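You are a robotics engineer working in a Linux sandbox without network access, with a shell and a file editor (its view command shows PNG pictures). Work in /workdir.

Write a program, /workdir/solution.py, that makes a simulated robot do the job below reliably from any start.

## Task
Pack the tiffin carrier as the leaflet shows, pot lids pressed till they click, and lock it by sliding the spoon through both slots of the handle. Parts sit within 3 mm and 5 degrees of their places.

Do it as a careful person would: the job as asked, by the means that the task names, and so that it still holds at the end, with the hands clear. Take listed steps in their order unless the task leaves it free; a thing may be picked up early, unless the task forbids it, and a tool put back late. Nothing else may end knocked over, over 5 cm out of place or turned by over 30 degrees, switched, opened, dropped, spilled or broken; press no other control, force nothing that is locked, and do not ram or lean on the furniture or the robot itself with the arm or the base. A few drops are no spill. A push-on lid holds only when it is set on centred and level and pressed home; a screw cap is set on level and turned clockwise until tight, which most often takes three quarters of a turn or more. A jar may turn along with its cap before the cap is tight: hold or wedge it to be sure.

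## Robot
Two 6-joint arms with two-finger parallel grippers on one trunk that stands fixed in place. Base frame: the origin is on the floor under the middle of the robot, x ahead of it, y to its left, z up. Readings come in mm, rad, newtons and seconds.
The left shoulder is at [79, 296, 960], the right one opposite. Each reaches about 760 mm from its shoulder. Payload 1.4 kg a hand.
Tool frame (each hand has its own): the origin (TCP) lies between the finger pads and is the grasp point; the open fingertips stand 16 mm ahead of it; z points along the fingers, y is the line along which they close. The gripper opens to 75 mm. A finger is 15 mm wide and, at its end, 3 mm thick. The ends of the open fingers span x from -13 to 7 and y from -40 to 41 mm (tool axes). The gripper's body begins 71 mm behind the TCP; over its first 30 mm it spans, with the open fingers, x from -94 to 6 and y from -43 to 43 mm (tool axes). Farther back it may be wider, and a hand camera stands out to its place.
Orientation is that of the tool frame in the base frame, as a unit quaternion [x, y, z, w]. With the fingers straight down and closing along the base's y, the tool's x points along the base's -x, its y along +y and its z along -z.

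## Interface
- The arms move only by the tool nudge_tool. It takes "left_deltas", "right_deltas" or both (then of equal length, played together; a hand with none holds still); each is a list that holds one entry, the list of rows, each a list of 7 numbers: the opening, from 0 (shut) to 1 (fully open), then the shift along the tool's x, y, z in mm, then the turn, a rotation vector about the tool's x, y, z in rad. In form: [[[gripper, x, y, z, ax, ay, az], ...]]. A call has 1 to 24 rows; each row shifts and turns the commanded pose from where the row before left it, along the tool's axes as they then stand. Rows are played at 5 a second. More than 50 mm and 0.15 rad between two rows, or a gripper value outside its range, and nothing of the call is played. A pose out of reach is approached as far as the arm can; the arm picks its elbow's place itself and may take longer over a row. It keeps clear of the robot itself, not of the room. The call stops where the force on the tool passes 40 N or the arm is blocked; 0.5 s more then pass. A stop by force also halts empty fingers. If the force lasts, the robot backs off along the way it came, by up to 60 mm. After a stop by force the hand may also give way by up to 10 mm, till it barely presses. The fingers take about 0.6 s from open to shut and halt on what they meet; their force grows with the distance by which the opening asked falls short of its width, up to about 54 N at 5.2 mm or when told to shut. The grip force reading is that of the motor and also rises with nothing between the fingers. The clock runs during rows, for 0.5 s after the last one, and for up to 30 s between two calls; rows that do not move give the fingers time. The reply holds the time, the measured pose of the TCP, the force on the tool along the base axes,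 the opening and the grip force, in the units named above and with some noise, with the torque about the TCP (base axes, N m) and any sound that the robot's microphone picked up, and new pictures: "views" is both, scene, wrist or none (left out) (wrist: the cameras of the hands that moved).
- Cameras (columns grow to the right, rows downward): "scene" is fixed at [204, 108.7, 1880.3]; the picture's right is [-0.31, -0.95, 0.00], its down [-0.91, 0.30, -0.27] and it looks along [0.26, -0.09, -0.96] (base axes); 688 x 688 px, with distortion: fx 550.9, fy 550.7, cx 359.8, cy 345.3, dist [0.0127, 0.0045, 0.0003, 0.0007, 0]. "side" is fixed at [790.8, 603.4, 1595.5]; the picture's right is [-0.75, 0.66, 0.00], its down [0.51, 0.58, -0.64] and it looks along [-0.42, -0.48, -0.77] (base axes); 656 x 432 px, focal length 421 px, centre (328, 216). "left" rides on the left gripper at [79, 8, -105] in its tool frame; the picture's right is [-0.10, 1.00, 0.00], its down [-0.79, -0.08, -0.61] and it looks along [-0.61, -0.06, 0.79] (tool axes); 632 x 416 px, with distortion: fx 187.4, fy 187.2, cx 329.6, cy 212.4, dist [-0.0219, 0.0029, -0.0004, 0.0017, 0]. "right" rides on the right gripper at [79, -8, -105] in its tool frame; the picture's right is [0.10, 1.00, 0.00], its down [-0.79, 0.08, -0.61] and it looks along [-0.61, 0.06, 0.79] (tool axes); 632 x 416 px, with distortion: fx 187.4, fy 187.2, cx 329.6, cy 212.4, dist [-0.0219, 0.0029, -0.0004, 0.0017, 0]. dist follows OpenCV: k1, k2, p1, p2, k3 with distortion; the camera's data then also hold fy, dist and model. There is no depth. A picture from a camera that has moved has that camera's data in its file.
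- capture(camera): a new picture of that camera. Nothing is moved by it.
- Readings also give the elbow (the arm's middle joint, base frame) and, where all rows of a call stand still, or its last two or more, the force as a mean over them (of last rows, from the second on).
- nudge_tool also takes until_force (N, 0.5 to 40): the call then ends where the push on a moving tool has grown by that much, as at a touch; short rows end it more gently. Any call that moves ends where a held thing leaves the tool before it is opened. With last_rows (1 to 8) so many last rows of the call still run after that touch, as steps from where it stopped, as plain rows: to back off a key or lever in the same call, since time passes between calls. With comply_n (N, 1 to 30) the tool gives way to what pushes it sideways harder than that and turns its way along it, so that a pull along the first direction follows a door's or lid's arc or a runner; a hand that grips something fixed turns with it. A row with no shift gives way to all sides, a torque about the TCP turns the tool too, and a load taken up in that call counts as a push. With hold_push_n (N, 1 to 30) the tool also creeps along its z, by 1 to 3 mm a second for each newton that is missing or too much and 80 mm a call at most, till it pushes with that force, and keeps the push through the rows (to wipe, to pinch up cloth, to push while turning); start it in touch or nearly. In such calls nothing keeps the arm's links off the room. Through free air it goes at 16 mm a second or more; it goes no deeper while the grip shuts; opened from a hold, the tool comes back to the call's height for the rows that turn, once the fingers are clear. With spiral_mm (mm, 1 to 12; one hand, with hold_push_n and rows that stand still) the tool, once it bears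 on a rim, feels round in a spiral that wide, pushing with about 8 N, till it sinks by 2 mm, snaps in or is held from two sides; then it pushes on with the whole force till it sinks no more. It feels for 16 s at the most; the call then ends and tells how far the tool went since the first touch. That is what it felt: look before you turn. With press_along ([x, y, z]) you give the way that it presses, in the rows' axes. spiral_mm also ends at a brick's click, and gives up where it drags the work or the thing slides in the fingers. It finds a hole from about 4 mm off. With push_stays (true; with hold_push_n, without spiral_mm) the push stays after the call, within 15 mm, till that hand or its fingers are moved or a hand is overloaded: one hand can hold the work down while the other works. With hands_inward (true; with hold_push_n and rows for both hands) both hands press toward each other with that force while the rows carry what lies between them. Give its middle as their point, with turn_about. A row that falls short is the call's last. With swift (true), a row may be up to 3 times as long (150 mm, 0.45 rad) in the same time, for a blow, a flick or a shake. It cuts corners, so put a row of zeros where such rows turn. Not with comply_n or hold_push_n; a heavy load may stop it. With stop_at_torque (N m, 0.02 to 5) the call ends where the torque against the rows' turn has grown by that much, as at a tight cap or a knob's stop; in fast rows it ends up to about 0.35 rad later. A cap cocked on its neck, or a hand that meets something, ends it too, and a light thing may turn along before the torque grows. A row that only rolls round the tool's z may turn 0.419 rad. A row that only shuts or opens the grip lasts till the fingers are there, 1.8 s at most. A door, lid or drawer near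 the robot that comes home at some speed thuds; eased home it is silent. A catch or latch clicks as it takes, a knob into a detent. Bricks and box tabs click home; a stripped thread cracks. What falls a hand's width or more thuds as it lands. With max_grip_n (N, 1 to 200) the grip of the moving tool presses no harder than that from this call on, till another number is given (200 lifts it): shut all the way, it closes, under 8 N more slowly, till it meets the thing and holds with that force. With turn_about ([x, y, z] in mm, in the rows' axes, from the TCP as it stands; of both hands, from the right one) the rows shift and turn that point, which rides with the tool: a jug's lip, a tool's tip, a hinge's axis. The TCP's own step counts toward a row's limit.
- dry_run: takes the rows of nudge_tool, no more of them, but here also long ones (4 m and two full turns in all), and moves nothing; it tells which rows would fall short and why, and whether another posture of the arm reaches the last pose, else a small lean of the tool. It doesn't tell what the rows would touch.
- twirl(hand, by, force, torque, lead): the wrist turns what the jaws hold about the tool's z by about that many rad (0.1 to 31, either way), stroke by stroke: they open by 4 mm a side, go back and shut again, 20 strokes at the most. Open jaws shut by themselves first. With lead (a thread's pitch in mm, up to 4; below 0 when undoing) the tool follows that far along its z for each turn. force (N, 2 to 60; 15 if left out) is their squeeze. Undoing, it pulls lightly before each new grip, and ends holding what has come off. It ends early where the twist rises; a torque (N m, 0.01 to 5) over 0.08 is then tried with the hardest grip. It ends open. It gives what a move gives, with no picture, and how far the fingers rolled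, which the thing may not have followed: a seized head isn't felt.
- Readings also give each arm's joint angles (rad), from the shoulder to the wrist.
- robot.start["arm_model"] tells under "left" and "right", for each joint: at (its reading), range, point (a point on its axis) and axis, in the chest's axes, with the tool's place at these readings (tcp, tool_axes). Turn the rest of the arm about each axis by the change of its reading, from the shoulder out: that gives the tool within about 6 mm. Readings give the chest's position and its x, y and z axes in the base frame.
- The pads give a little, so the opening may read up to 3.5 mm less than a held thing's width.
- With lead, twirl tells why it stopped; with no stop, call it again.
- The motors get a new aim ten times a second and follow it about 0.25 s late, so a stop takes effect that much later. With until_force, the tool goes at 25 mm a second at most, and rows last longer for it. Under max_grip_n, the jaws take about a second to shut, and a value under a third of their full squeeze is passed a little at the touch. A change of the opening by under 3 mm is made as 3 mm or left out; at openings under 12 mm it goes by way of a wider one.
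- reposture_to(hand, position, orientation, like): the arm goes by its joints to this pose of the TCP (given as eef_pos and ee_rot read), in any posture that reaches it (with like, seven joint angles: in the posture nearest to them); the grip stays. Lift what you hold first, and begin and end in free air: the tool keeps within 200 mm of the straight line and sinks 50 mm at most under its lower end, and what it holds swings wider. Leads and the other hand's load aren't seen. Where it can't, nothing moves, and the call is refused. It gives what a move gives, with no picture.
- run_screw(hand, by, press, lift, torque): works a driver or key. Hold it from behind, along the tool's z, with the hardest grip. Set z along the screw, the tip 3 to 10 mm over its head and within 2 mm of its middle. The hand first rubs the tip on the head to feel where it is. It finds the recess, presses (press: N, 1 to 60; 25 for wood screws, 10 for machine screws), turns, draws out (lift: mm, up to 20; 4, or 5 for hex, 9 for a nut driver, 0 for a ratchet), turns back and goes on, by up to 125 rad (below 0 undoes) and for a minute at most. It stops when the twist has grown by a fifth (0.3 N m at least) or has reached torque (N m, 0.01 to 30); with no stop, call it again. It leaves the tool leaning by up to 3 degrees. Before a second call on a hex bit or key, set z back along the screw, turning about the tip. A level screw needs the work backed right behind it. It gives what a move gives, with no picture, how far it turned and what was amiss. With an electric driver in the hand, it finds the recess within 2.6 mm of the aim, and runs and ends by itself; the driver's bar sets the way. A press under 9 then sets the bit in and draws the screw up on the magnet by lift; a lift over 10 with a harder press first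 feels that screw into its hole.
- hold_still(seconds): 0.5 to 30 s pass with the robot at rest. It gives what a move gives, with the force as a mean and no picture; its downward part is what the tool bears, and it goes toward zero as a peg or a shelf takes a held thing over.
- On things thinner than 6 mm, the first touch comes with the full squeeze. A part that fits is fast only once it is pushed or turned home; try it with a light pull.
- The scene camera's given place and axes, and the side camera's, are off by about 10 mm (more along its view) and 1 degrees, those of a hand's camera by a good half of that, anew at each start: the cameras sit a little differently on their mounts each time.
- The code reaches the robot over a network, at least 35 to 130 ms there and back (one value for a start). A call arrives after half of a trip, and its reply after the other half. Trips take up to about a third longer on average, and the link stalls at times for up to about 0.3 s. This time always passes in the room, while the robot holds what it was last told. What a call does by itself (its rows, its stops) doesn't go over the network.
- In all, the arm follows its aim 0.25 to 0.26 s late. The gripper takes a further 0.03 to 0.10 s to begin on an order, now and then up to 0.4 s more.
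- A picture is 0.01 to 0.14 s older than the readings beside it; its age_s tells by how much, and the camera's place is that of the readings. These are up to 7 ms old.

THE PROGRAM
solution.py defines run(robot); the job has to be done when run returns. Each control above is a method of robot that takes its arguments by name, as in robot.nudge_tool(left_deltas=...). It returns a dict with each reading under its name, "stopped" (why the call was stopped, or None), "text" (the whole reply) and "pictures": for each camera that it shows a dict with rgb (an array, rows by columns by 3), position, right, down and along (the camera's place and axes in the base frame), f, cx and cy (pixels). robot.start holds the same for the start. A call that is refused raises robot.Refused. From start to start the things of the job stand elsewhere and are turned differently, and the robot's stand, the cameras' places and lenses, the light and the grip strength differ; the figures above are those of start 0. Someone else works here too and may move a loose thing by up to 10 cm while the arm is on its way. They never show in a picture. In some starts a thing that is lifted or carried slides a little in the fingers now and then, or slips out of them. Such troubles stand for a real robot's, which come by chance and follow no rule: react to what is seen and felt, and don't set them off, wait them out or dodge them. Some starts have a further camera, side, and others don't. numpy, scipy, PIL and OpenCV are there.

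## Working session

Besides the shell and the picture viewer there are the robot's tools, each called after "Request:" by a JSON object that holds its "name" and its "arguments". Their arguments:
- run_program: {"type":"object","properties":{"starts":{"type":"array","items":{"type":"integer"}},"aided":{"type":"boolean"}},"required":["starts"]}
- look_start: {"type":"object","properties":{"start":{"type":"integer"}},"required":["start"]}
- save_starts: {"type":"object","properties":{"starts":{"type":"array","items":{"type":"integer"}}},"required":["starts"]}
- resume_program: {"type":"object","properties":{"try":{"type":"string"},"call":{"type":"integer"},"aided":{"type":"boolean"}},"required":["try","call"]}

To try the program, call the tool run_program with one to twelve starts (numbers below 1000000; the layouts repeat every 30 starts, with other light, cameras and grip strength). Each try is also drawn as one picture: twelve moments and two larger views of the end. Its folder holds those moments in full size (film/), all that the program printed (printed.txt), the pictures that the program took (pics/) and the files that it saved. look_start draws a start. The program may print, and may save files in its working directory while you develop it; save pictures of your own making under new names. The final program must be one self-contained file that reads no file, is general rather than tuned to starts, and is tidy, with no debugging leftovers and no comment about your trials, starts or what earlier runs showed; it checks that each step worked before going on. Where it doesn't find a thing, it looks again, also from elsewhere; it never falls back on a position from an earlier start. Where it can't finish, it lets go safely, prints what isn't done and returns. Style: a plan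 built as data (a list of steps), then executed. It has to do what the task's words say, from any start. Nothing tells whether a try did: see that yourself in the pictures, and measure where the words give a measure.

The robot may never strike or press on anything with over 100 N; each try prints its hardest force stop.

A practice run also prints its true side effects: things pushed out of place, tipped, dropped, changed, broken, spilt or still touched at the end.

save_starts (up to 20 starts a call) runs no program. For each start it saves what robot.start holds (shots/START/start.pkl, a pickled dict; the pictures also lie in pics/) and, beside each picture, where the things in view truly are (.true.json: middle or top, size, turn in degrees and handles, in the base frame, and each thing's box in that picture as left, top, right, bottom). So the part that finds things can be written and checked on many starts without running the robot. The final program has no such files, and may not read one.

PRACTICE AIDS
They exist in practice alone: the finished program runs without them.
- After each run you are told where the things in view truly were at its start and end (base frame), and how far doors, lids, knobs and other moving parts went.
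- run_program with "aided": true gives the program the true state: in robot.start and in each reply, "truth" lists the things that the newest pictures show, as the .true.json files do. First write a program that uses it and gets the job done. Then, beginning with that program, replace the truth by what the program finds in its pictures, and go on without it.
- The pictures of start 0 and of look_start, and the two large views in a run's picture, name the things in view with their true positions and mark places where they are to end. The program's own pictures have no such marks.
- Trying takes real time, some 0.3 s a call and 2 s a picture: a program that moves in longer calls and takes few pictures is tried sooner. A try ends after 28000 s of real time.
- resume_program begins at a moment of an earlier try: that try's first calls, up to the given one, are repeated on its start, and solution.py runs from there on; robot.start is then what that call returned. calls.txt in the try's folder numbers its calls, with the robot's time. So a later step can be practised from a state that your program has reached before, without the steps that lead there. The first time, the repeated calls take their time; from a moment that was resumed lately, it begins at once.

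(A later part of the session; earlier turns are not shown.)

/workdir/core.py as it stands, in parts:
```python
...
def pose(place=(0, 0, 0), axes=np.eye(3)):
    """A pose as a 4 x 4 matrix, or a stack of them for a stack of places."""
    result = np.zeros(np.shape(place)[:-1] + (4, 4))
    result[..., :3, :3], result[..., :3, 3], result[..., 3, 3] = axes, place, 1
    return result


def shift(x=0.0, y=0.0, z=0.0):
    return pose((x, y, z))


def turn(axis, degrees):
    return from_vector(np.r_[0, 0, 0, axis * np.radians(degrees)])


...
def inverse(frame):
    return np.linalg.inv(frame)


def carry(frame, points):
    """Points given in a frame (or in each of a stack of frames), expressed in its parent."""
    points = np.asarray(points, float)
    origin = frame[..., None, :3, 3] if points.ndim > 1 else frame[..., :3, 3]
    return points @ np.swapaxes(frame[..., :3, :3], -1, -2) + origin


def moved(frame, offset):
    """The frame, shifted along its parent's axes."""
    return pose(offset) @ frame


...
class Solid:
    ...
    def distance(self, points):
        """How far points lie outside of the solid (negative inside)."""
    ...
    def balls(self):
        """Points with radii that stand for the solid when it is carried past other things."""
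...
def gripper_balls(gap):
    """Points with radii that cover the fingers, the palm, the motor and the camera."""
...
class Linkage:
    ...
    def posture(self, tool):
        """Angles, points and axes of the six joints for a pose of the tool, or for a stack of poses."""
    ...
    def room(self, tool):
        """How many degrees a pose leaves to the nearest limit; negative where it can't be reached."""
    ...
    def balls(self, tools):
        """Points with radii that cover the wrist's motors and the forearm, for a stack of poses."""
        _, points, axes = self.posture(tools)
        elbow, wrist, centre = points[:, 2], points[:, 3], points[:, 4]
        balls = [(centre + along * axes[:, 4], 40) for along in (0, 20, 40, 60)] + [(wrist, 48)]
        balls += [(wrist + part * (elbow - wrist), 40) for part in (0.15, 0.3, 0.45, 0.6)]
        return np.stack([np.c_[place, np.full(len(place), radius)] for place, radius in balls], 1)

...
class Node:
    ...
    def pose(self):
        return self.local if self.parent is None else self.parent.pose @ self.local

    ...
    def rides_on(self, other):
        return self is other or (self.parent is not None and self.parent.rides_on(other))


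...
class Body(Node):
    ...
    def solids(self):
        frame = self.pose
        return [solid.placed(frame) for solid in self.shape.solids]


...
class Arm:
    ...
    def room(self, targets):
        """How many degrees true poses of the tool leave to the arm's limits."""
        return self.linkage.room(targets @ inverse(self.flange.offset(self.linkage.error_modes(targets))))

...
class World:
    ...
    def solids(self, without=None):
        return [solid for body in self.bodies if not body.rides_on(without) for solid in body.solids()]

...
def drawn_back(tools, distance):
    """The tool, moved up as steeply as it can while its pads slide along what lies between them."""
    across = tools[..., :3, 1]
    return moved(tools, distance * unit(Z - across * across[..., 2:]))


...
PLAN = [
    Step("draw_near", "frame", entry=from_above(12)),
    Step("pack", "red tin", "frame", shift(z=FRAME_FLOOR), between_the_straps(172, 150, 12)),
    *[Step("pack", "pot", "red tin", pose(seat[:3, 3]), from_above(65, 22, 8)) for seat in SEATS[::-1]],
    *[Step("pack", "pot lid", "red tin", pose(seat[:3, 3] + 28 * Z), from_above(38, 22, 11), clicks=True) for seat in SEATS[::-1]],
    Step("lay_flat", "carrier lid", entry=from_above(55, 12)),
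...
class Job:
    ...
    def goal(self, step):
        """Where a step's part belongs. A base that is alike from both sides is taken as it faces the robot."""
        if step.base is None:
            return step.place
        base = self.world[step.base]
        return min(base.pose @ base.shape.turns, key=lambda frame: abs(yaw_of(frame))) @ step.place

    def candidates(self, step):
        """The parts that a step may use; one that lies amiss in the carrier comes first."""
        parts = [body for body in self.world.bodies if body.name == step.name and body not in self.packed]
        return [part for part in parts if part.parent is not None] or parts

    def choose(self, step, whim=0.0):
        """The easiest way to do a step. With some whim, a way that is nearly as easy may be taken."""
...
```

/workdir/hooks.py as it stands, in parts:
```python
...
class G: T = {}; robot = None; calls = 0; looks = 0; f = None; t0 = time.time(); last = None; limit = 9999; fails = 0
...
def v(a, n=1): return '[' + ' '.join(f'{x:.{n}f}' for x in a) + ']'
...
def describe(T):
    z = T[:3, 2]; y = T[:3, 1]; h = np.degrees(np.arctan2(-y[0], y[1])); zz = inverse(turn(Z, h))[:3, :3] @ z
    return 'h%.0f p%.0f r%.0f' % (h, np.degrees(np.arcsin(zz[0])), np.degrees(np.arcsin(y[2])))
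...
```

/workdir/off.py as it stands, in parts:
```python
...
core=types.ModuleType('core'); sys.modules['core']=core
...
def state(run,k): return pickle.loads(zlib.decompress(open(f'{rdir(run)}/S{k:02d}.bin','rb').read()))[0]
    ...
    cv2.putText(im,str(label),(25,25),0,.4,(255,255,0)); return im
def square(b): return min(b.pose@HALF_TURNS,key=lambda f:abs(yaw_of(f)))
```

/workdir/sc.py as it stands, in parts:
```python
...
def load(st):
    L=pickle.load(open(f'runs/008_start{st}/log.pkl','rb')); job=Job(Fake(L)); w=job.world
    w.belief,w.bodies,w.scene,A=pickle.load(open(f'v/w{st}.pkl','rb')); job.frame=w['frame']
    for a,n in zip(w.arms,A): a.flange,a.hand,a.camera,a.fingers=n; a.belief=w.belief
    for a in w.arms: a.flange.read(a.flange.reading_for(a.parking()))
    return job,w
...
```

View /workdir/runs/024_start13/film.png

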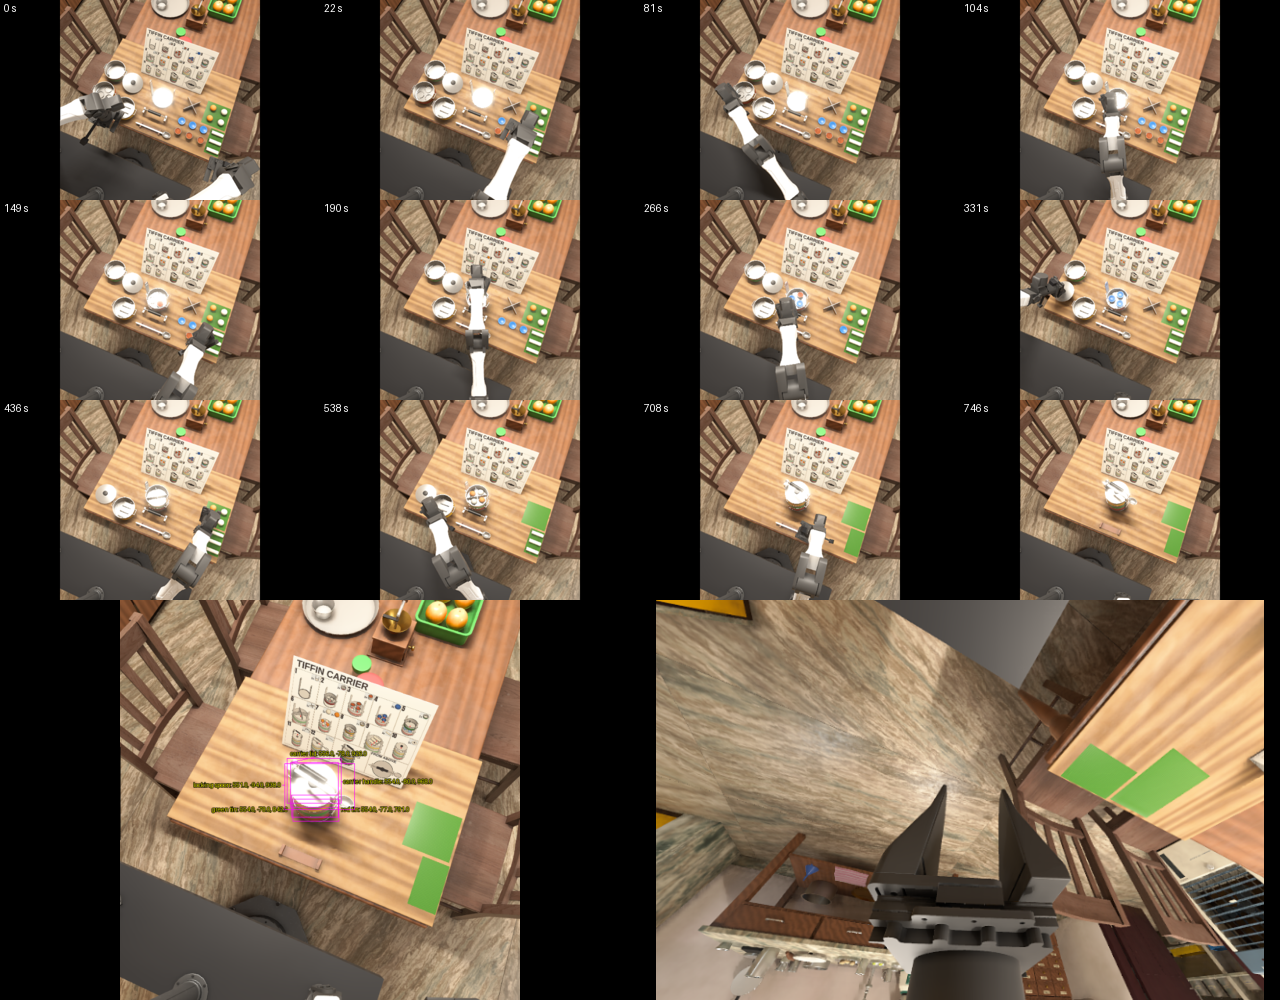

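```bash
cd /workdir; for s in 22 13 0; do echo == $s; grep -h "TRUE" runs/024_start$s/log.txt | grep -v "red tin\|TRUE pot" | sed 's/ basetilt/ bt/; s/  TRUE //' | cut -c1-130; done; grep -h "^END" runs/024_*/log.txt
```

```text
== 22
green tin [-0.0 0.0 51.0] yaw 1 tilt 1 bt 0 est [0.5 0.8 0.5 1.1 -1.3 -180.0] goal [0.0 0.0 53.7]
divider [0.0 -2.0 -6.0] yaw -90 tilt 1 bt 1 est [-0.2 -0.7 0.8 0.2 -0.2 -89.6] goal [0.0 0.0 3.4]
orange laddoo [0.0 36.0 -7.0] yaw -10 tilt 1 bt 1 est [-0.9 2.4 -0.1 0.2 0.3 80.1] goal [0.0 35.0 3.4]
orange laddoo [2.0 -35.0 -6.0] yaw 70 tilt 1 bt 1 est [1.5 -0.2 0.4 -0.1 0.1 -40.2] goal [0.0 -35.0 3.4]
white laddoo [35.0 1.0 -6.0] yaw -60 tilt 1 bt 1 est [0.3 0.7 0.5 0.1 0.1 0.1] goal [35.0 0.0 3.4]
white laddoo [-34.0 0.0 -7.0] yaw -70 tilt 1 bt 1 est [-0.9 0.2 0.3 0.0 0.2 0.3] goal [-35.0 0.0 3.4]
roll [-35.0 0.0 36.0] yaw 0 tilt 1 bt 1 est [-0.3 0.3 -0.3 -0.2 -0.1 -0.1] goal [-34.0 0.0 3.4]
roll [0.0 -1.0 36.0] yaw -1 tilt 1 bt 1 est [0.3 0.2 0.1 -0.1 -0.2 -0.1] goal [0.0 0.0 3.4]
roll [35.0 -1.0 36.0] yaw -1 tilt 1 bt 1 est [-0.1 0.8 0.7 0.0 0.0 0.1] goal [34.0 0.0 3.4]
carrier lid [-2.0 -1.0 83.0] yaw -84 tilt 1 bt 1 est [-0.7 -0.1 0.1 -0.1 0.2 -0.4] goal [0.0 0.0 50.0]
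handle [0.0 -1.0 126.0] yaw 0 tilt 0 bt 1 est [1.2 -1.4 0.3 -1.0 0.9 179.9] goal [0.0 0.0 169.5]
spoon [-1.0 -15.0 96.0] yaw -1 tilt 0 bt 1 est [-0.7 0.4 0.9 0.8 -0.2 0.1] goal [0.0 -16.3 181.2]
== 13
green tin [0.2 -1.0 51.0] yaw -1 tilt 1 bt 0 est [-0.1 0.4 1.1 0.0 1.4 179.6] goal [0.0 0.0 53.7]
divider [0.2 -1.0 -6.0] yaw -90 tilt 1 bt 1 est [-0.1 -0.5 0.4 0.1 -0.4 -0.1] goal [0.0 0.0 3.4]
orange laddoo [0.9 36.1 -7.0] yaw -19 tilt 1 bt 1 est [1.2 1.2 0.3 0.0 -0.0 69.8] goal [0.0 35.0 3.4]
orange laddoo [1.6 -33.5 -5.0] yaw 74 tilt 1 bt 1 est [1.9 1.3 -0.6 -0.1 0.1 -0.2] goal [0.0 -35.0 3.4]
white laddoo [35.7 1.1 -6.0] yaw -59 tilt 1 bt 1 est [-0.3 0.5 0.3 -0.1 0.2 -0.0] goal [35.0 0.0 3.4]
white laddoo [-33.7 -0.6 -6.0] yaw -69 tilt 1 bt 1 est [-0.6 0.2 -1.4 -0.1 -0.1 0.0] goal [-35.0 0.0 3.4]
roll [-33.3 -2.6 36.0] yaw -1 tilt 1 bt 1 est [1.1 -0.6 0.2 -0.4 -0.3 -0.1] goal [-34.0 0.0 3.4]
roll [-0.2 1.0 36.0] yaw 1 tilt 1 bt 1 est [-0.0 -0.1 1.1 0.0 -0.1 -0.3] goal [0.0 0.0 3.4]
roll [34.7 0.8 36.0] yaw 1 tilt 1 bt 1 est [0.4 -0.0 -0.4 -0.1 -0.3 -0.2] goal [34.0 0.0 3.4]
carrier lid [1.0 0.2 84.0] yaw 62 tilt 1 bt 1 est [0.6 0.1 0.3 0.0 0.1 -20.1] goal [0.0 0.0 50.0]
handle [-0.5 -2.2 126.0] yaw 1 tilt 0 bt 1 est [1.2 -0.7 0.6 0.1 -0.7 -0.2] goal [0.0 0.0 169.5]
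spoon [0.7 -16.3 96.0] yaw 1 tilt 0 bt 1 est [-0.6 -0.4 0.4 0.1 -0.3 0.1] goal [0.0 -16.3 181.2]
== 0
green tin [0.8 1.2 51.0] yaw -1 tilt 1 bt 0 est [0.1 1.1 1.4 1.0 0.7 -179.3] goal [0.0 0.0 53.7]
divider [-0.0 0.0 -6.0] yaw 90 tilt 1 bt 1 est [1.4 -1.2 1.1 0.0 0.2 -0.3] goal [0.0 0.0 3.4]
orange laddoo [0.8 37.8 -6.0] yaw -49 tilt 1 bt 1 est [-0.3 0.2 -1.3 -0.2 0.1 70.2] goal [0.0 35.0 3.4]
orange laddoo [1.8 -35.3 -7.0] yaw -89 tilt 1 bt 1 est [1.8 -0.3 0.5 0.0 -0.1 0.1] goal [0.0 -35.0 3.4]
white laddoo [36.7 -0.0 -6.0] yaw 61 tilt 1 bt 1 est [1.5 -0.2 0.5 -0.1 -0.0 -0.2] goal [35.0 0.0 3.4]
white laddoo [-33.7 0.6 -7.0] yaw -80 tilt 1 bt 1 est [-0.9 -0.3 0.6 0.2 0.0 0.1] goal [-35.0 0.0 3.4]
roll [-34.9 -4.3 36.0] yaw 1 tilt 1 bt 1 est [-1.4 -0.1 0.8 0.0 0.2 0.5] goal [-34.0 0.0 3.4]
roll [0.2 -1.0 36.0] yaw 0 tilt 1 bt 1 est [-0.3 0.3 -0.6 0.1 -0.2 0.2] goal [0.0 0.0 3.4]
roll [34.5 1.2 36.0] yaw 0 tilt 1 bt 1 est [-0.7 -0.4 0.9 0.2 0.3 -0.1] goal [34.0 0.0 3.4]
carrier lid [-0.6 -2.2 83.0] yaw -50 tilt 1 bt 1 est [0.2 -0.8 0.0 0.0 0.3 0.1] goal [0.0 0.0 50.0]
handle [-1.0 -0.2 126.0] yaw 2 tilt 0 bt 1 est [-0.2 -0.5 1.7 -1.1 0.6 179.9] goal [0.0 0.0 169.5]
spoon [0.4 -16.3 96.0] yaw 1 tilt 0 bt 1 est [0.6 0.1 0.4 -0.3 -0.4 -0.5] goal [0.0 -16.3 181.2]
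END 588 1943 120 {'nud': [456, 1607.6000000000013], 'cap': [132, 199.29999999999984]} 841.8 1798296984.915511
END 577 1740 97 {'nud': [455, 1447.2000000000003], 'cap': [122, 182.19999999999968]} 746.4 1798296781.9479468
END 993 3042 161 {'nud': [852, 2644.5000000000014], 'cap': [141, 220.6000000000002]} 1286.5 1798298083.497305
END 477 1546 84 {'nud': [369, 1281.5000000000002], 'cap': [108, 164.59999999999985]} 664.3 1798296587.8065736
END 993 2770 148 {'nud': [846, 2413.3000000000006], 'cap': [147, 203.5999999999998]} 1152.7 1798297852.2900019
END 745 2286 126 {'nud': [607, 1944.1999999999996], 'cap': [138, 203.79999999999993]} 992.6 1798297367.8289616
```

```bash
cd /workdir && export OMP_NUM_THREADS=1 && for s in 2 3; do python3 lg.py 024_start$s 0 4 | grep "WAY\|!!\|REHE\|^STEP" | cut -c1-125; done
```

```text
STEP 0 frame call 0
REHEARSE [473.3 -26.6 759.0 0.1 0.3 0] 88.0 cpu 19
REHEARSE [437.3 -26.6 759.0 0.1 0.3 -12.0] 0.8 cpu 26
WAY frame right cost 0.6 drop 0 from [473.3 -26.6 759. ] pick h-0 p40 r0 put h-12 p40 r0 grip [  3.5  69.  200.7]
STEP 1 red tin call 25
WAY red tin left cost 4.8 drop 0 from [360.1 317.2 759. ] pick h40 p40 r0 put h28 p40 r-0 grip [-42.2  48.1  52.8]
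STEP 2 pot call 56
WAY pot right cost 4.9 drop 0 from [ 310.3 -191.3  758.9] pick h80 p10 r0 put h67 p10 r-0 grip [-3.5  0.  42. ]
STEP 3 pot call 81
WAY pot right cost 3.0 drop 0 from [ 310.  -330.3  758.9] pick h-60 p55 r-0 put h118 p55 r-0 grip [-5.4  0.  39.9]
STEP 4 pot call 111
WAY pot right cost 2.9 drop 0 from [ 309.8 -261.   759.1] pick h70 p20 r-0 put h-12 p20 r-0 grip [-4.   0.  42.4]
!! pot: the right arm finds no clear way
WAY pot right cost 3.2 drop 0 from [ 309.8 -261.   759.1] pick h70 p20 r-0 put h-12 p20 r-0 grip [-4.   0.  42.4]
!! pot: the right arm finds no clear way
WAY pot right cost 4.7 drop 4 from [ 309.8 -261.   759.1] pick h70 p30 r-0 put h-2 p30 r-0 grip [-4.7  0.  42.4]
!! pot: the right arm finds no clear way
WAY pot right cost 4.9 drop 4 from [ 309.8 -261.   759.1] pick h70 p30 r-0 put h-2 p30 r-0 grip [-4.7  0.  42.4]
!! pot: the right arm finds no clear way
STEP 0 frame call 0
REHEARSE [605.2 58.0 759.1 0 0.1 0.5] 436.6 cpu 15
REHEARSE [569.2 58.0 759.1 -0.1 0.1 -11.5] 193.0 cpu 18
REHEARSE [572.4 35.0 759.1 -0.1 0.1 -11.5] 137.3 cpu 21
REHEARSE [572.4 80.9 759.1 -0.1 0.1 -11.5] 153.6 cpu 23
REHEARSE [591.5 20.4 759.1 -0.1 0.1 -11.5] 193.9 cpu 25
REHEARSE [591.5 95.6 759.1 -0.1 0.1 -11.5] 195.9 cpu 27
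WAY frame left cost 0.6 drop 0 from [605.2  58.  759.1] pick h1 p60 r-0 put h-11 p60 r-0 grip [ -3.6  69.  199.5]
STEP 1 red tin call 33
WAY red tin left cost 1.7 drop 0 from [487.2 401.8 759.1] pick h41 p50 r0 put h29 p50 r0 grip [-40.4  49.7  51.6]
STEP 2 pot call 72
WAY pot left cost 8.8 drop 4 from [ 444.2 -107.8  758.9] pick h-50 p35 r0 put h-73 p35 r0 grip [-5.1  0.  42.1]
STEP 3 pot call 99
WAY pot right cost 8.3 drop 4 from [ 445.1 -177.6  758.8] pick h40 p45 r-0 put h58 p45 r-0 grip [-5.6  0.  41.3]
STEP 4 pot call 122
WAY pot right cost 65.8 drop 4 from [ 446.3 -247.3  758.8] pick h40 p40 r-0 put h28 p40 r-0 grip [-5.4  0.  41.8]
!! pot: the fingers missed the pot
WAY pot left cost 52.4 drop 4 from [ 411.1 -165.2  759. ] pick h-50 p35 r-0 put h-2 p35 r-0 grip [-5.1  0.  42.1]
!! pot: the left arm finds no clear way
WAY pot left cost 52.9 drop 4 from [ 411.1 -165.2  759. ] pick h-50 p35 r-0 put h-2 p35 r-0 grip [-5.1  0.  42.1]
!! pot: the left arm finds no clear way
WAY pot left cost 56.3 drop 4 from [ 411.1 -165.2  759. ] pick h-50 p35 r-0 put h-2 p35 r-0 grip [-5.1  0.  42.1]
!! pot: the left arm finds no clear way
```

```bash
cd /workdir && export OMP_NUM_THREADS=1 && cat > t.py <<'EOF'
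from off import *
import time
print=core._print; core.G.f=sys.stdout
np.set_printoptions(precision=1,suppress=True,linewidth=200)
def worst(arm,T,gap,w,wo=None):
    own=gripper_balls(gap); wr=arm.linkage.balls(T[None])[0]; P=np.r_[carry(T,own[:,:3]),wr[:,:3]]; R=np.r_[own[:,3],wr[:,3]]; out=[]
    for b in w.bodies:
        if b.rides_on(wo): continue
        d=np.min([s.distance(P) for s in b.solids()],0)-R; k=d.argmin()
        if d[k]<12: out.append(f'{b.name} {d[k]:.1f} {carry(inverse(T),P[k]).round()}')
    return out
if __name__=='__main__':
  for run,k in ('024_start2',4),('024_start3',5):
    job=state(run,k); w=job.world
    if run[-1]=='3': job.packed=[b for b in job.packed if b.parent is not None]
    way=job.choose(PLAN[4]); arm=way.arm; pick=drawn_back(way.origin@way.grip,55); put=moved(job.goal(PLAN[4])@way.put_turn@way.grip,65*Z)
    for n,T in ('now',arm.pose),('pick',pick),('put65',put),('put',moved(put,-61*Z)): print(n,arm.side,T[:3,3],core.describe(T),'room',arm.room(T[None]),np.degrees(arm.linkage.posture(T)[0]),worst(arm,T,43,w,way.part))
EOF
python3 t.py; grep -A14 "fingers missed the pot" runs/024_start3/log.txt | cut -c1-110
```

```text
now right [424.9  -4.5 834.5] h120 p58 r0 room [10.] [  24.4  -33.6   50.8   83.    57.9 -101.4] ['frame 7.4 [ -3.  35. -75.]']
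pick right [ 308.4 -264.7  856.5] h70 p20 r-0 room [41.3] [  4.8 -91.7 120.9  52.   18.1 -63.8] []
put65 right [462.8 -34.9 874. ] h-12 p20 r-0 room [31.] [ 34.7 -46.   53.5  68.5 -14.5  45.1] []
put right [462.8 -34.9 813. ] h-12 p20 r-0 room [39.7] [ 34.7 -42.4  61.4  57.  -14.5  45.1] ['red tin 6.7 [-21. -25.  -4.]']
now left [ 139.4  504.8 1005. ] h68 p2 r-0 room [5.9] [ 68.9 -93.7  88.4  93.1  -0.3   0.4] []
pick left [ 407.8 -161.3  856.1] h-50 p35 r-0 room [21.7] [-53.3 -38.1  48.2  44.9   1.9  -2.7] []
put65 left [597.9  37.8 873.2] h-2 p35 r-0 room [6.1] [-28.5 -27.9  24.8  61.   14.8 -22.1] []
put left [597.9  37.8 812.2] h-2 p35 r-0 room [12.5] [-28.5 -26.5  35.9  48.4  14.8 -22.1] ['red tin 10.7 [-18. -24.   0.]', 'handle -3.0 [  90.    0. -113.]']
!! pot: the fingers missed the pot
   c129 r1 t180.1 r1.5 [442.4 -251.4 800.6] lag [2.0 -0.1 -0.5] 0.2 F [0 -0 0] g43.4/0    {'max_grip_n': 200}
   c130 r2 t181.0 r1.6 [442.3 -250.2 828.3] lag [1.9 -1.3 -1.0] 0.3 F [0 0 -2] g43.4/0    
   c131 r2 t182.0 r1.5 [443.0 -251.9 856.6] lag [1.4 0.4 -2.0] 0.3 F [-1 0 -1] g43.4/0    
   creep -> [-0.4 1.5 -1.1] [-0.1 -0.1 0.1] 
   c132 r15 t185.6 r6.0 [142.9 -505.2 1007.8] lag [0.6 0.9 -0.7] 0.6 F [-2 3 -1] g43.4/0    
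 locate ['pot'] 1
  LOOK 34 c133 scene  | pot 142 s0.58 c1.0 d[1.2 -0.1 0.0 0.0 0.0 0.0]
   c134 r12 t189.4 r5.3 [336.8 -192.1 1008.2] lag [0.7 -1.3 -0.4] 0.2 F [-1 -0 0] g43.4/0    
  LOOK 35 c135 r hand[0.4 -0.6 0.1 0.1 0.1 0.0] fg0.57  | red tin 142 s0.22 c-1.0 d[-0.0 0.0 -0.0 0.0 0.0 0.0]
   c136 r12 t193.0 r5.6 [138.6 -504.2 1007.5] lag [4.1 -0.4 0.7] 0.3 F [-0 2 -2] g43.4/0    
 WAY pot left cost 52.4 drop 4 from [ 411.1 -165.2  759. ] pick h-50 p35 r-0 put h-2 p35 r-0 grip [-5.1  0.  4
!! pot: the left arm finds no clear way
 WAY pot left cost 52.9 drop 4 from [ 411.1 -165.2  759. ] pick h-50 p35 r-0 put h-2 p35 r-0 grip [-5.1  0.  4
!! pot: the left arm finds no clear way
```

```bash
cd /workdir && export OMP_NUM_THREADS=1 && cat sc.py | head -20 && cat > sc4.py <<'EOF'
# per-step costs for frame places, with the handle in place or away
from sc3 import *
def costs(job,place,away):
    w=job.world; before=[(b,b.parent,b.local) for b in w.bodies]; job.frame.local=place; out=[]; red=w['red tin'].pose.copy(); H=w['handle']; keep=H.local
    for k,step in enumerate(PLAN):
        if step.base is None: continue
        if away and k==2: H.local=shift(0,-2000,759)
        if away and step.name=='handle': H.local=keep
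        try: way=job.choose(step); part,cost=way.part,way.cost-.5*way.drop; s=way.arm.side[0]
        except Setback: part,cost,s=job.candidates(step)[0],99,'-'
        if cost>9: out.append(f'{k}{s}:{cost:.0f}')
        part.parent=w[step.base]; part.local=inverse(part.parent.pose)@job.goal(step); job.packed.append(part)
    for b,p,l in before: b.parent,b.local=p,l
    job.packed=[]; return ' '.join(out)
if __name__=='__main__':
  for st in map(int,sys.argv[1:]):
    job,w=load(st); home=square(job.frame); print('START',st,v(home[:2,3],0))
    for d,a in ((0,0),0),((-36,0),-12),((-33,-23),-12),((-33,23),-12),((-40,0),0),((-33,-23),0):
        place=moved(home,np.r_[d,0])@turn(Z,a); print(' ',d,a,'|',costs(job,place,0),'  ||',costs(job,place,1))
EOF
sed -i 's/^def square/def square/' off.py; (timeout 570 python3 sc4.py 3 29 > /tmp/a.txt 2>&1 & timeout 570 python3 sc4.py 13 8 > /tmp/b.txt 2>&1; wait; cat /tmp/a.txt /tmp/b.txt | cut -c1-250)
```

```text
# feasibility scan: sc.py dx,dy,yaw starts
from off import *
class Fake:
    def __init__(s,L): s.start=L[0][2]
def load(st):
    L=pickle.load(open(f'runs/008_start{st}/log.pkl','rb')); job=Job(Fake(L)); w=job.world
    w.belief,w.bodies,w.scene,A=pickle.load(open(f'v/w{st}.pkl','rb')); job.frame=w['frame']
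    for a,n in zip(w.arms,A): a.flange,a.hand,a.camera,a.fingers=n; a.belief=w.belief
    for a in w.arms: a.flange.read(a.flange.reading_for(a.parking()))
    return job,w
if __name__=='__main__':
  for st in map(int,sys.argv[2:]):
    job,w=load(st); dx,dy,yw=map(float,sys.argv[1].split(',')); F=job.frame; F.local=moved(F.local,(dx,dy,0))@turn(Z,yw); out=''
    for step in PLAN:
        parts=[b for b in w.bodies if b.name==step.name and b.parent is None]
        try: way=job.choose(step,parts); part=way.part; out+=f' {step.name[:2]}{way.arm.side[0].upper()}{way.cost-.5*way.drop:.0f}'+(f'/{way.drop}' if way.drop else '')
        except Setback as e: part=parts[0]; out+=f' {step.name[:2]}--'
        part.settle(w[step.base],job.goal(step),np.zeros(6))
    print(f'{st:2}',out,flush=True)
START 3 [606 59]
  (0, 0) 0 | 4r:76 5l:15 6r:16 7r:78 16r:99 17r:31 18-:99 21-:99   || 5l:15 6r:16 16r:99 17r:31 18-:99 21-:99
  (-36, 0) -12 | 3r:10 4r:76 5l:13 6r:15 7r:76 10r:10 16r:29 17r:14 18r:30   || 5l:13 6r:15 16r:29 17r:14 18r:30
  (-33, -23) -12 | 4r:35 5l:14 6r:14 7r:37 16r:11 17r:11 18r:29   || 5l:14 6r:14 16r:11 17r:11 18r:29
  (-33, 23) -12 | 3r:11 4r:76 5l:13 6r:34 7l:38 10r:75 12r:13 13r:9 16r:68 17r:28 18r:37   || 5l:13 6r:15 12r:13 13r:9 16r:68 17r:28 18r:37
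  (-40, 0) 0 | 4r:50 5l:13 6r:15 7r:38 16r:69 17r:27 18r:32 21-:99   || 5l:13 6r:15 16r:69 17r:27 18r:32 21-:99
  (-33, -23) 0 | 4r:36 5l:13 6r:14 7r:37 16r:69 17r:26 18r:31 21-:99   || 5l:13 6r:14 16r:69 17r:26 18r:31 21-:99
START 29 [605 -5]
  (0, 0) 0 | 4r:65 5l:16 6r:15 7r:13 16r:81 17r:27 18r:36 21-:99   || 5l:16 6r:15 16r:81 17r:27 18r:36 21-:99
  (-36, 0) -12 | 5l:16 6r:13 18r:13   || 5l:16 6r:13 18r:13
  (-33, -23) -12 | 2l:10 5l:20 6r:13 18r:11   || 5l:16 6r:13 18r:11
  (-33, 23) -12 | 3r:10 4r:76 5l:18 6r:24 7r:76 18r:33   || 5l:18 6r:13 18r:33
  (-40, 0) 0 | 5l:20 6r:13 17r:9 18r:32 21-:99   || 5l:16 6r:13 17r:9 18r:32 21-:99
  (-33, -23) 0 | 2l:9 5l:67 6r:13 17r:9 18r:29 21-:99   || 5l:15 6r:13 17r:9 18r:29 21-:99
START 13 [582 -93]
  (0, 0) 0 | 2l:10 5r:76 6r:13 16r:22 17r:12 18r:36 21-:99   || 2l:10 5r:76 6r:13 16r:22 17r:12 18r:36 21-:99
  (-36, 0) -12 | 1l:28 6r:13   || 1l:28 6r:13
  (-33, -23) -12 | 1l:14 6r:10 21-:99   || 1l:14 6r:10 21-:99
  (-33, 23) -12 | 3r:10 6r:24   || 6r:13
  (-40, 0) 0 | 1l:45 6r:9 18r:10 21-:99   || 1l:45 6r:9 18r:10 21-:99
  (-33, -23) 0 | 1l:9 18r:12 21-:99   || 1l:9 18r:12 21-:99
START 8 [534 48]
  (0, 0) 0 | 4r:18 5l:13 6r:13 7r:10 17r:9 18r:28   || 5l:13 6r:13 17r:9 18r:28
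  (-36, 0) -12 | 6r:13   || 6r:13
  (-33, -23) -12 | 6r:13   || 6r:13
  (-33, 23) -12 | 3r:10 5l:13 6r:24 16r:9   || 5l:13 6r:13 16r:9
  (-40, 0) 0 | 6r:13   || 6r:13
  (-33, -23) 0 | 6r:13   || 6r:13
```

```bash
cd /workdir && export OMP_NUM_THREADS=1 && cat > t.py <<'EOF'
from sc4 import *
job,w=load(3); home=square(job.frame); H=w['handle']; h0=H.local
if sys.argv[1]=='a':
  for d,a in ((-33,-23),-12),((-33,-23),-18),((-33,-23),-24),((-38,-13),-18),((-38,-13),-24),((-28,-28),-18),((-40,0),-22):
    print(d,a,costs(job,moved(home,np.r_[d,0])@turn(Z,a),1))
else:
  for hd in (-35,0),(-30,25),(0,28),(-35,-25):
    H.local=moved(h0,np.r_[hd,0])
    for d,a in ((-33,-23),-12),((-33,-23),-18): print(hd,d,a,costs(job,moved(home,np.r_[d,0])@turn(Z,a),0))
EOF
(python3 t.py a > /tmp/a.txt 2>&1 & python3 t.py b > /tmp/b.txt 2>&1; wait; cat /tmp/a.txt /tmp/b.txt | cut -c1-250); V=1 python3 sc3.py 3 | grep -v REH | cut -c1-120
```

```text
(-33, -23) -12 5l:14 6r:14 16r:11 17r:11 18r:29
(-33, -23) -18 5l:15 6r:13 17r:9 18r:28
(-33, -23) -24 5l:20 6r:14 12r:13 18r:15
(-38, -13) -18 5l:14 6r:14 12r:9 17r:10 18r:28
(-38, -13) -24 5l:19 6r:14 12r:13 17r:9 18r:15
(-28, -28) -18 5l:17 6r:14 16r:9 17r:10 18r:28
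(-40, 0) -22 5l:19 6r:14 12r:13 16r:9 17r:10 18r:18
(-35, 0) (-33, -23) -12 4r:35 5l:14 6r:14 7r:36 16r:11 17r:11 18r:29
(-35, 0) (-33, -23) -18 4l:20 5l:15 6r:13 7r:37 17r:9 18r:28
(-30, 25) (-33, -23) -12 4r:35 5l:14 6r:14 7r:36 16r:11 17r:11 18r:29
(-30, 25) (-33, -23) -18 4l:22 5l:15 6r:13 7r:37 17r:9 18r:28
(0, 28) (-33, -23) -12 4r:35 5l:14 6r:14 7r:10 16r:11 17r:11 18r:29
(0, 28) (-33, -23) -18 4r:35 5l:15 6r:13 7r:14 17r:9 18r:28
(-35, -25) (-33, -23) -12 4r:35 5l:14 6r:14 7r:36 16r:11 17r:11 18r:29
(-35, -25) (-33, -23) -18 4l:14 5l:15 6r:13 7r:76 17r:9 18r:28
START 3 [606 59]
   frame l c1 d0 h1 p60 r0 r56 c11 > h-11 p60 r0 r66 c25.0 [25] [20]
   red tin l c2 d0 h41 p50 r0 r58 c8 > h29 p50 r0 r34 c7.2 [10, 25] [13]
   pot l c9 d4 h-50 p40 r-0 r52 c6 > h-71 p40 r0 r31 c1.5 [13, 25] [19, 9]
   pot r c8 d4 h40 p45 r0 r52 c6 > h49 p45 r0 r37 c1.8 [25, 25] [25, 15]
   pot r c38 d4 h40 p35 r0 r54 c6 > h19 p35 r0 r10 c-2.2 [13, 17] [25, 6, 0]
   pot lid l c14 d0 h-40 p35 r-0 r18 c6 > h-81 p35 r0 r15 c0.2 [25, 25, 25] [19, 11, 5]
   pot lid r c14 d0 h20 p35 r0 r72 c6 > h59 p35 r0 r15 c0.2 [25, 25] [25, 21, 5]
   pot lid r c40 d0 h-10 p35 r-0 r66 c6 > h9 p35 r0 r7 c0.4 [7, 25, 25] [23, 12, 4]
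   carrier l c6 d0 h-51 p35 r19 r57 c2 > h20 p45 r0 r63 c22.6 [25] [21, 21]
   green t l c1 d0 h-49 p40 r0 r29 c9 > h-61 p40 r0 r44 c9.6 [20] [18, 25]
   divider r c3 d0 h46 p50 r0 r43 c6 > h34 p50 r0 r36 c6.0 [25] [18, 13, 4]
   orange  r c16 d24 h-0 p50 r-10 r64 c6 > h59 p50 r-10 r38 c3.3 [6, 25, 21] [25, 24, 14]
   orange  r c20 d24 h0 p50 r-10 r55 c6 > h-11 p50 r-10 r25 c1.2 [19, 18, 14] [25, 19, 8]
   white l r c17 d24 h-30 p50 r-0 r53 c6 > h-11 p50 r0 r14 c4.1 [8, 25] [14, 20]
   white l r c17 d24 h0 p40 r-0 r37 c6 > h-11 p40 r0 r18 c3.5 [19, 14, 25] [25, 13]
   yellow  l c1 d0 h-49 p40 r0 r41 c9 > h-61 p40 r0 r35 c25.0 [25, 25] [17]
   roll r c19 d16 h-89 p40 r-0 r25 c6 > h79 p40 r-0 r13 c1.7 [25] [25, 11]
   roll r c15 d8 h-89 p40 r-10 r25 c2 > h79 p40 r-10 r16 c3.2 [7, 25] [25, 25]
   roll r c33 d8 h-89 p40 r-20 r24 c-4 > h79 p40 r-20 r19 c3.0 [15, 25] [13, 17]
   carrier l c6 d0 h30 p50 r0 r59 c2 > h-21 p50 r0 r45 c25.0 [25] [25, 8]
   handle l c2 d0 h-89 p-0 r60 r37 c6 > h-101 p-0 r60 r42 c25.0 [18, 15] [14, 19]
   spoon r c2 d0 h91 p45 r-0 r35 c7 > h79 p45 r-0 r24 c21.1 [25, 25] [25, 25]
```

```bash
cd /workdir && python3 lg.py 024_start9 5 6 > /tmp/l.txt; grep -n "WAY\|!!\|STEP\|snap\|MISFIT" /tmp/l.txt | cut -c1-150; awk '/STEP 6/{f=1} f' /tmp/l.txt | grep -v "^c.* [lr][0-9][0-9] " | sed -n 9,50p | cut -c1-165
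```

```text
1:STEP 5 pot lid call 141
2:WAY pot lid left cost 17.0 drop 0 from [ 491.  -161.1  759. ] pick h-50 p40 r-0 put h-77 p40 r-0 grip [-6.6  0.  20.8]
29:c168 l1 [522.4 -26.6 810.6] lag [-20.2 21.9 -25.7] 8.3 F [-0 1 15] g44.5   {'heard': 'snap'}
35:MISFIT pot lid [1.8 0.9] [0.5 1.7 -0.1 -0.4 0.9 -59.8]
37:STEP 6 pot lid call 172
38:WAY pot lid right cost 10.5 drop 0 from [ 491.6 -300.9  759.2] pick h-0 p40 r-0 put h53 p40 r-0 grip [-6.6  0.  20.8]
46:!! pot lid: the pot lid is not where it was
53:WAY pot lid right cost 11.8 drop 0 from [ 491.  -230.9  759.1] pick h20 p40 r-0 put h53 p40 r-0 grip [-6.6  0.  20.8]
107:!! pot lid: the pot lid does not go in
133:WAY pot lid right cost 11.5 drop 0 from [ 494.3 -227.   759. ] pick h-0 p35 r0 put h61 p35 r-0 grip [-5.9  0.  21.1]
197:!! pot lid: the pot lid does not go in
216:WAY pot lid right cost 19.0 drop 0 from [ 496.3 -226.3  759. ] pick h0 p45 r0 put h30 p45 r-0 grip [-7.2  0.  20.3]
242:!! pot lid: the frame is not where it was
locate ['pot lid'] 1
LOOK 50 c178 scene  | pot lid 108 s0.56 d[-0.5 0.4 0 0 0 0]
c179 r9 [337.8 -293.9 1009.6] lag [3.1 1.0 0.8] 0.3 F [-1 0 -1] g57.8
LOOK 51 c180 r h[-0.7 0.6 -0.5] fg0.55  | pot lid 114 s0.56 d[-0.2 0.1 0 0 0 0]
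c181 r9 [142.0 -506.3 1007.7] lag [1.9 2.7 2.2] 0.4 F [-1 1 -2] g57.8
WAY pot lid right cost 11.8 drop 0 from [ 491.  -230.9  759.1] pick h20 p40 r-0 put h53 p40 r-0 grip [-6.6  0.  20.8]
c183 r1 [483.6 -232.4 834.4] lag [3.7 0.7 2.2] 0.2 F [-2 0 1] g57.8
LOOK 52 c184 r h[-0.3 0.4 -0.3] fg0.58  | pot lid 234 s0.50 d[0 0.1 0 0 -0.1 0]
c185 r2 [485.0 -231.9 808.8] lag [2.1 0.5 0.4] 0.2 F [-0 -1 0] g57.8
c186 r3 [485.3 -232.6 780.4] lag [1.8 0.1 0.3] 0.5 F [0 0 0] g57.8
c187 r2 [485.4 -232.4 780] lag [1.6 -0.2 0.7] 0.1 F [1 -0 1] g44.9
c188 r4 [486.7 -232.2 833.9] lag [0.8 0.1 1.6] 0.4 F [1 -0 -2] g44.9
LOOK 53 c190 r h[0 -0.4 -0.3] fg0.56  | pot lid 173 s0.36 d[-1.4 0.2 0.7 0.7 0.8 0]
LOOK 54 c190 r h[0 -0.1 0] fg0.57  | pot lid 173 s0.38 d[-0.7 0 0.2 0.1 0.2 0]
c191 r1 [541.3 19.5 853.5] lag [1.0 2.0 -0.9] 0.3 F [4 2 0] g44.9
c192 r2 [540.7 20.5 835.7] lag [1.7 1.4 -0.2] 0.3 F [-4 -2 -0] g44.9
LOOK 55 c193 r h[-0.3 -0.4 0] fg0.56  | pot lid 170 s0.34 d[-0.3 0.1 0.2 0.1 0.3 0] | frame 516 s0.31 d[-0.6 1.1 0 0 0 0]
LOOK 56 c193 r h[0 0 0] fg0.57  | pot lid 170 s0.34 d[-0.2 0 0.1 0 0.1 0]
c194 r1 [541.4 21.7 824.2] lag [1.4 1.5 0.2] 0.5 F [-4 -2 -0] g44.9
LOOK 57 c195 r h[0.1 0 0.2] fg0.56  | pot lid 170 s0.33 d[0 -0.1 0.1 -0.4 -0.2 0]
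c196 r1 [543.1 23.1 820.2] lag [0 -0.3 -6.5] 0.6 F [-3 -3 9] g44.9
c197 r1 [543.5 22.7 821.9] lag [1.0 1.9 -1.6] 0.3 F [-3 -1 4] g44.9
creep -> [-1.9 -1.4 -8.3] [-0.1 1.0 0.2] SHORT
c198 r1 [542.3 22.3 822.5] lag [0.6 0.8 1.6] 0.2 F [-3 -2 0] g44.9
LOOK 58 c199 r h[-0.2 -0.1 -0.3] fg0.55  | pot lid 169 s0.27 d[-0.3 -0.1 -0.2 -0.2 1.4 0] | frame 413 s0.38 d[1.0 1.2 0 0 0 0.9]
LOOK 59 c199 r h[0 0 0] fg0.55  | pot lid 169 s0.31 d[-0.8 -0.3 0.3 -0.6 1.1 0] | red tin 1089 s0.33 d[-0.1 0.2 0 0.1 0 -1.0]
c200 r1 [543.2 22.5 823.6] lag [1.0 2.9 1.9] 0.4 F [4 2 2] g44.9
c201 r1 [542.4 23.3 823.1] lag [1.9 3.4 3.0] 0.9 F [1 -0 -0] g44.9
c202 r1 [542.6 23.4 823.5] lag [2.3 3.9 3.5] 0.9 F [1 -0 -1] g44.9
c203 r1 [542.9 23.3 823.7] lag [2.6 4.7 3.9] 1.1 F [2 0 -1] g44.9
c204 r1 [546.2 27.1 821.3] lag [-0.6 1.6 -4.4] 0.1 F [-4 -3 5] g44.9
c205 r1 [546.6 27.5 823.3] lag [2.0 4.1 1.7] 0.9 F [-1 -1 0] g44.5
creep -> [-3.3 -3.1 -10] [-0.1 1.0 -0.3] SHORT
c206 r1 [542.4 24.7 825.2] lag [1.4 1.3 2.4] 0.1 F [-2 -0 -1] g44.5
LOOK 60 c207 r h[0.7 -0.2 0.4] fg0.54  | pot lid 164 s0.34 d[-1.0 -0.2 0.1 -0.2 0.7 0] | frame 457 s0.38 d[1.9 4.3 0 0 0 -0.8]
c208 r1 [546.2 25.8 825.0] lag [1.9 2.4 2.1] 0.8 F [-4 -1 -1] g44.5
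c209 r1 [548.4 28.7 820.4] lag [-0.3 -0.4 -4.8] 0.6 F [-5 -4 7] g44.5
c210 r1 [548.7 28.3 819.4] lag [-2.0 -2.0 -8.8] 1.4 F [-2 -2 10] g44.5
c211 r1 [549.6 29.1 821.5] lag [0.9 1.6 0.2] 0.6 F [-3 -2 0] g44.5
creep -> [-3.3 -3.1 -8.2] [0.2 1.3 -0.3] SHORT
c212 r2 [541.8 24.9 826.0] lag [1.4 -0.9 0.3] 0.3 F [2 0 -2] g44.5
c213 r1 [542.0 22.6 824.3] lag [1.1 -1.0 0.5] 0.2 F [0 0 -0] g44.5
```

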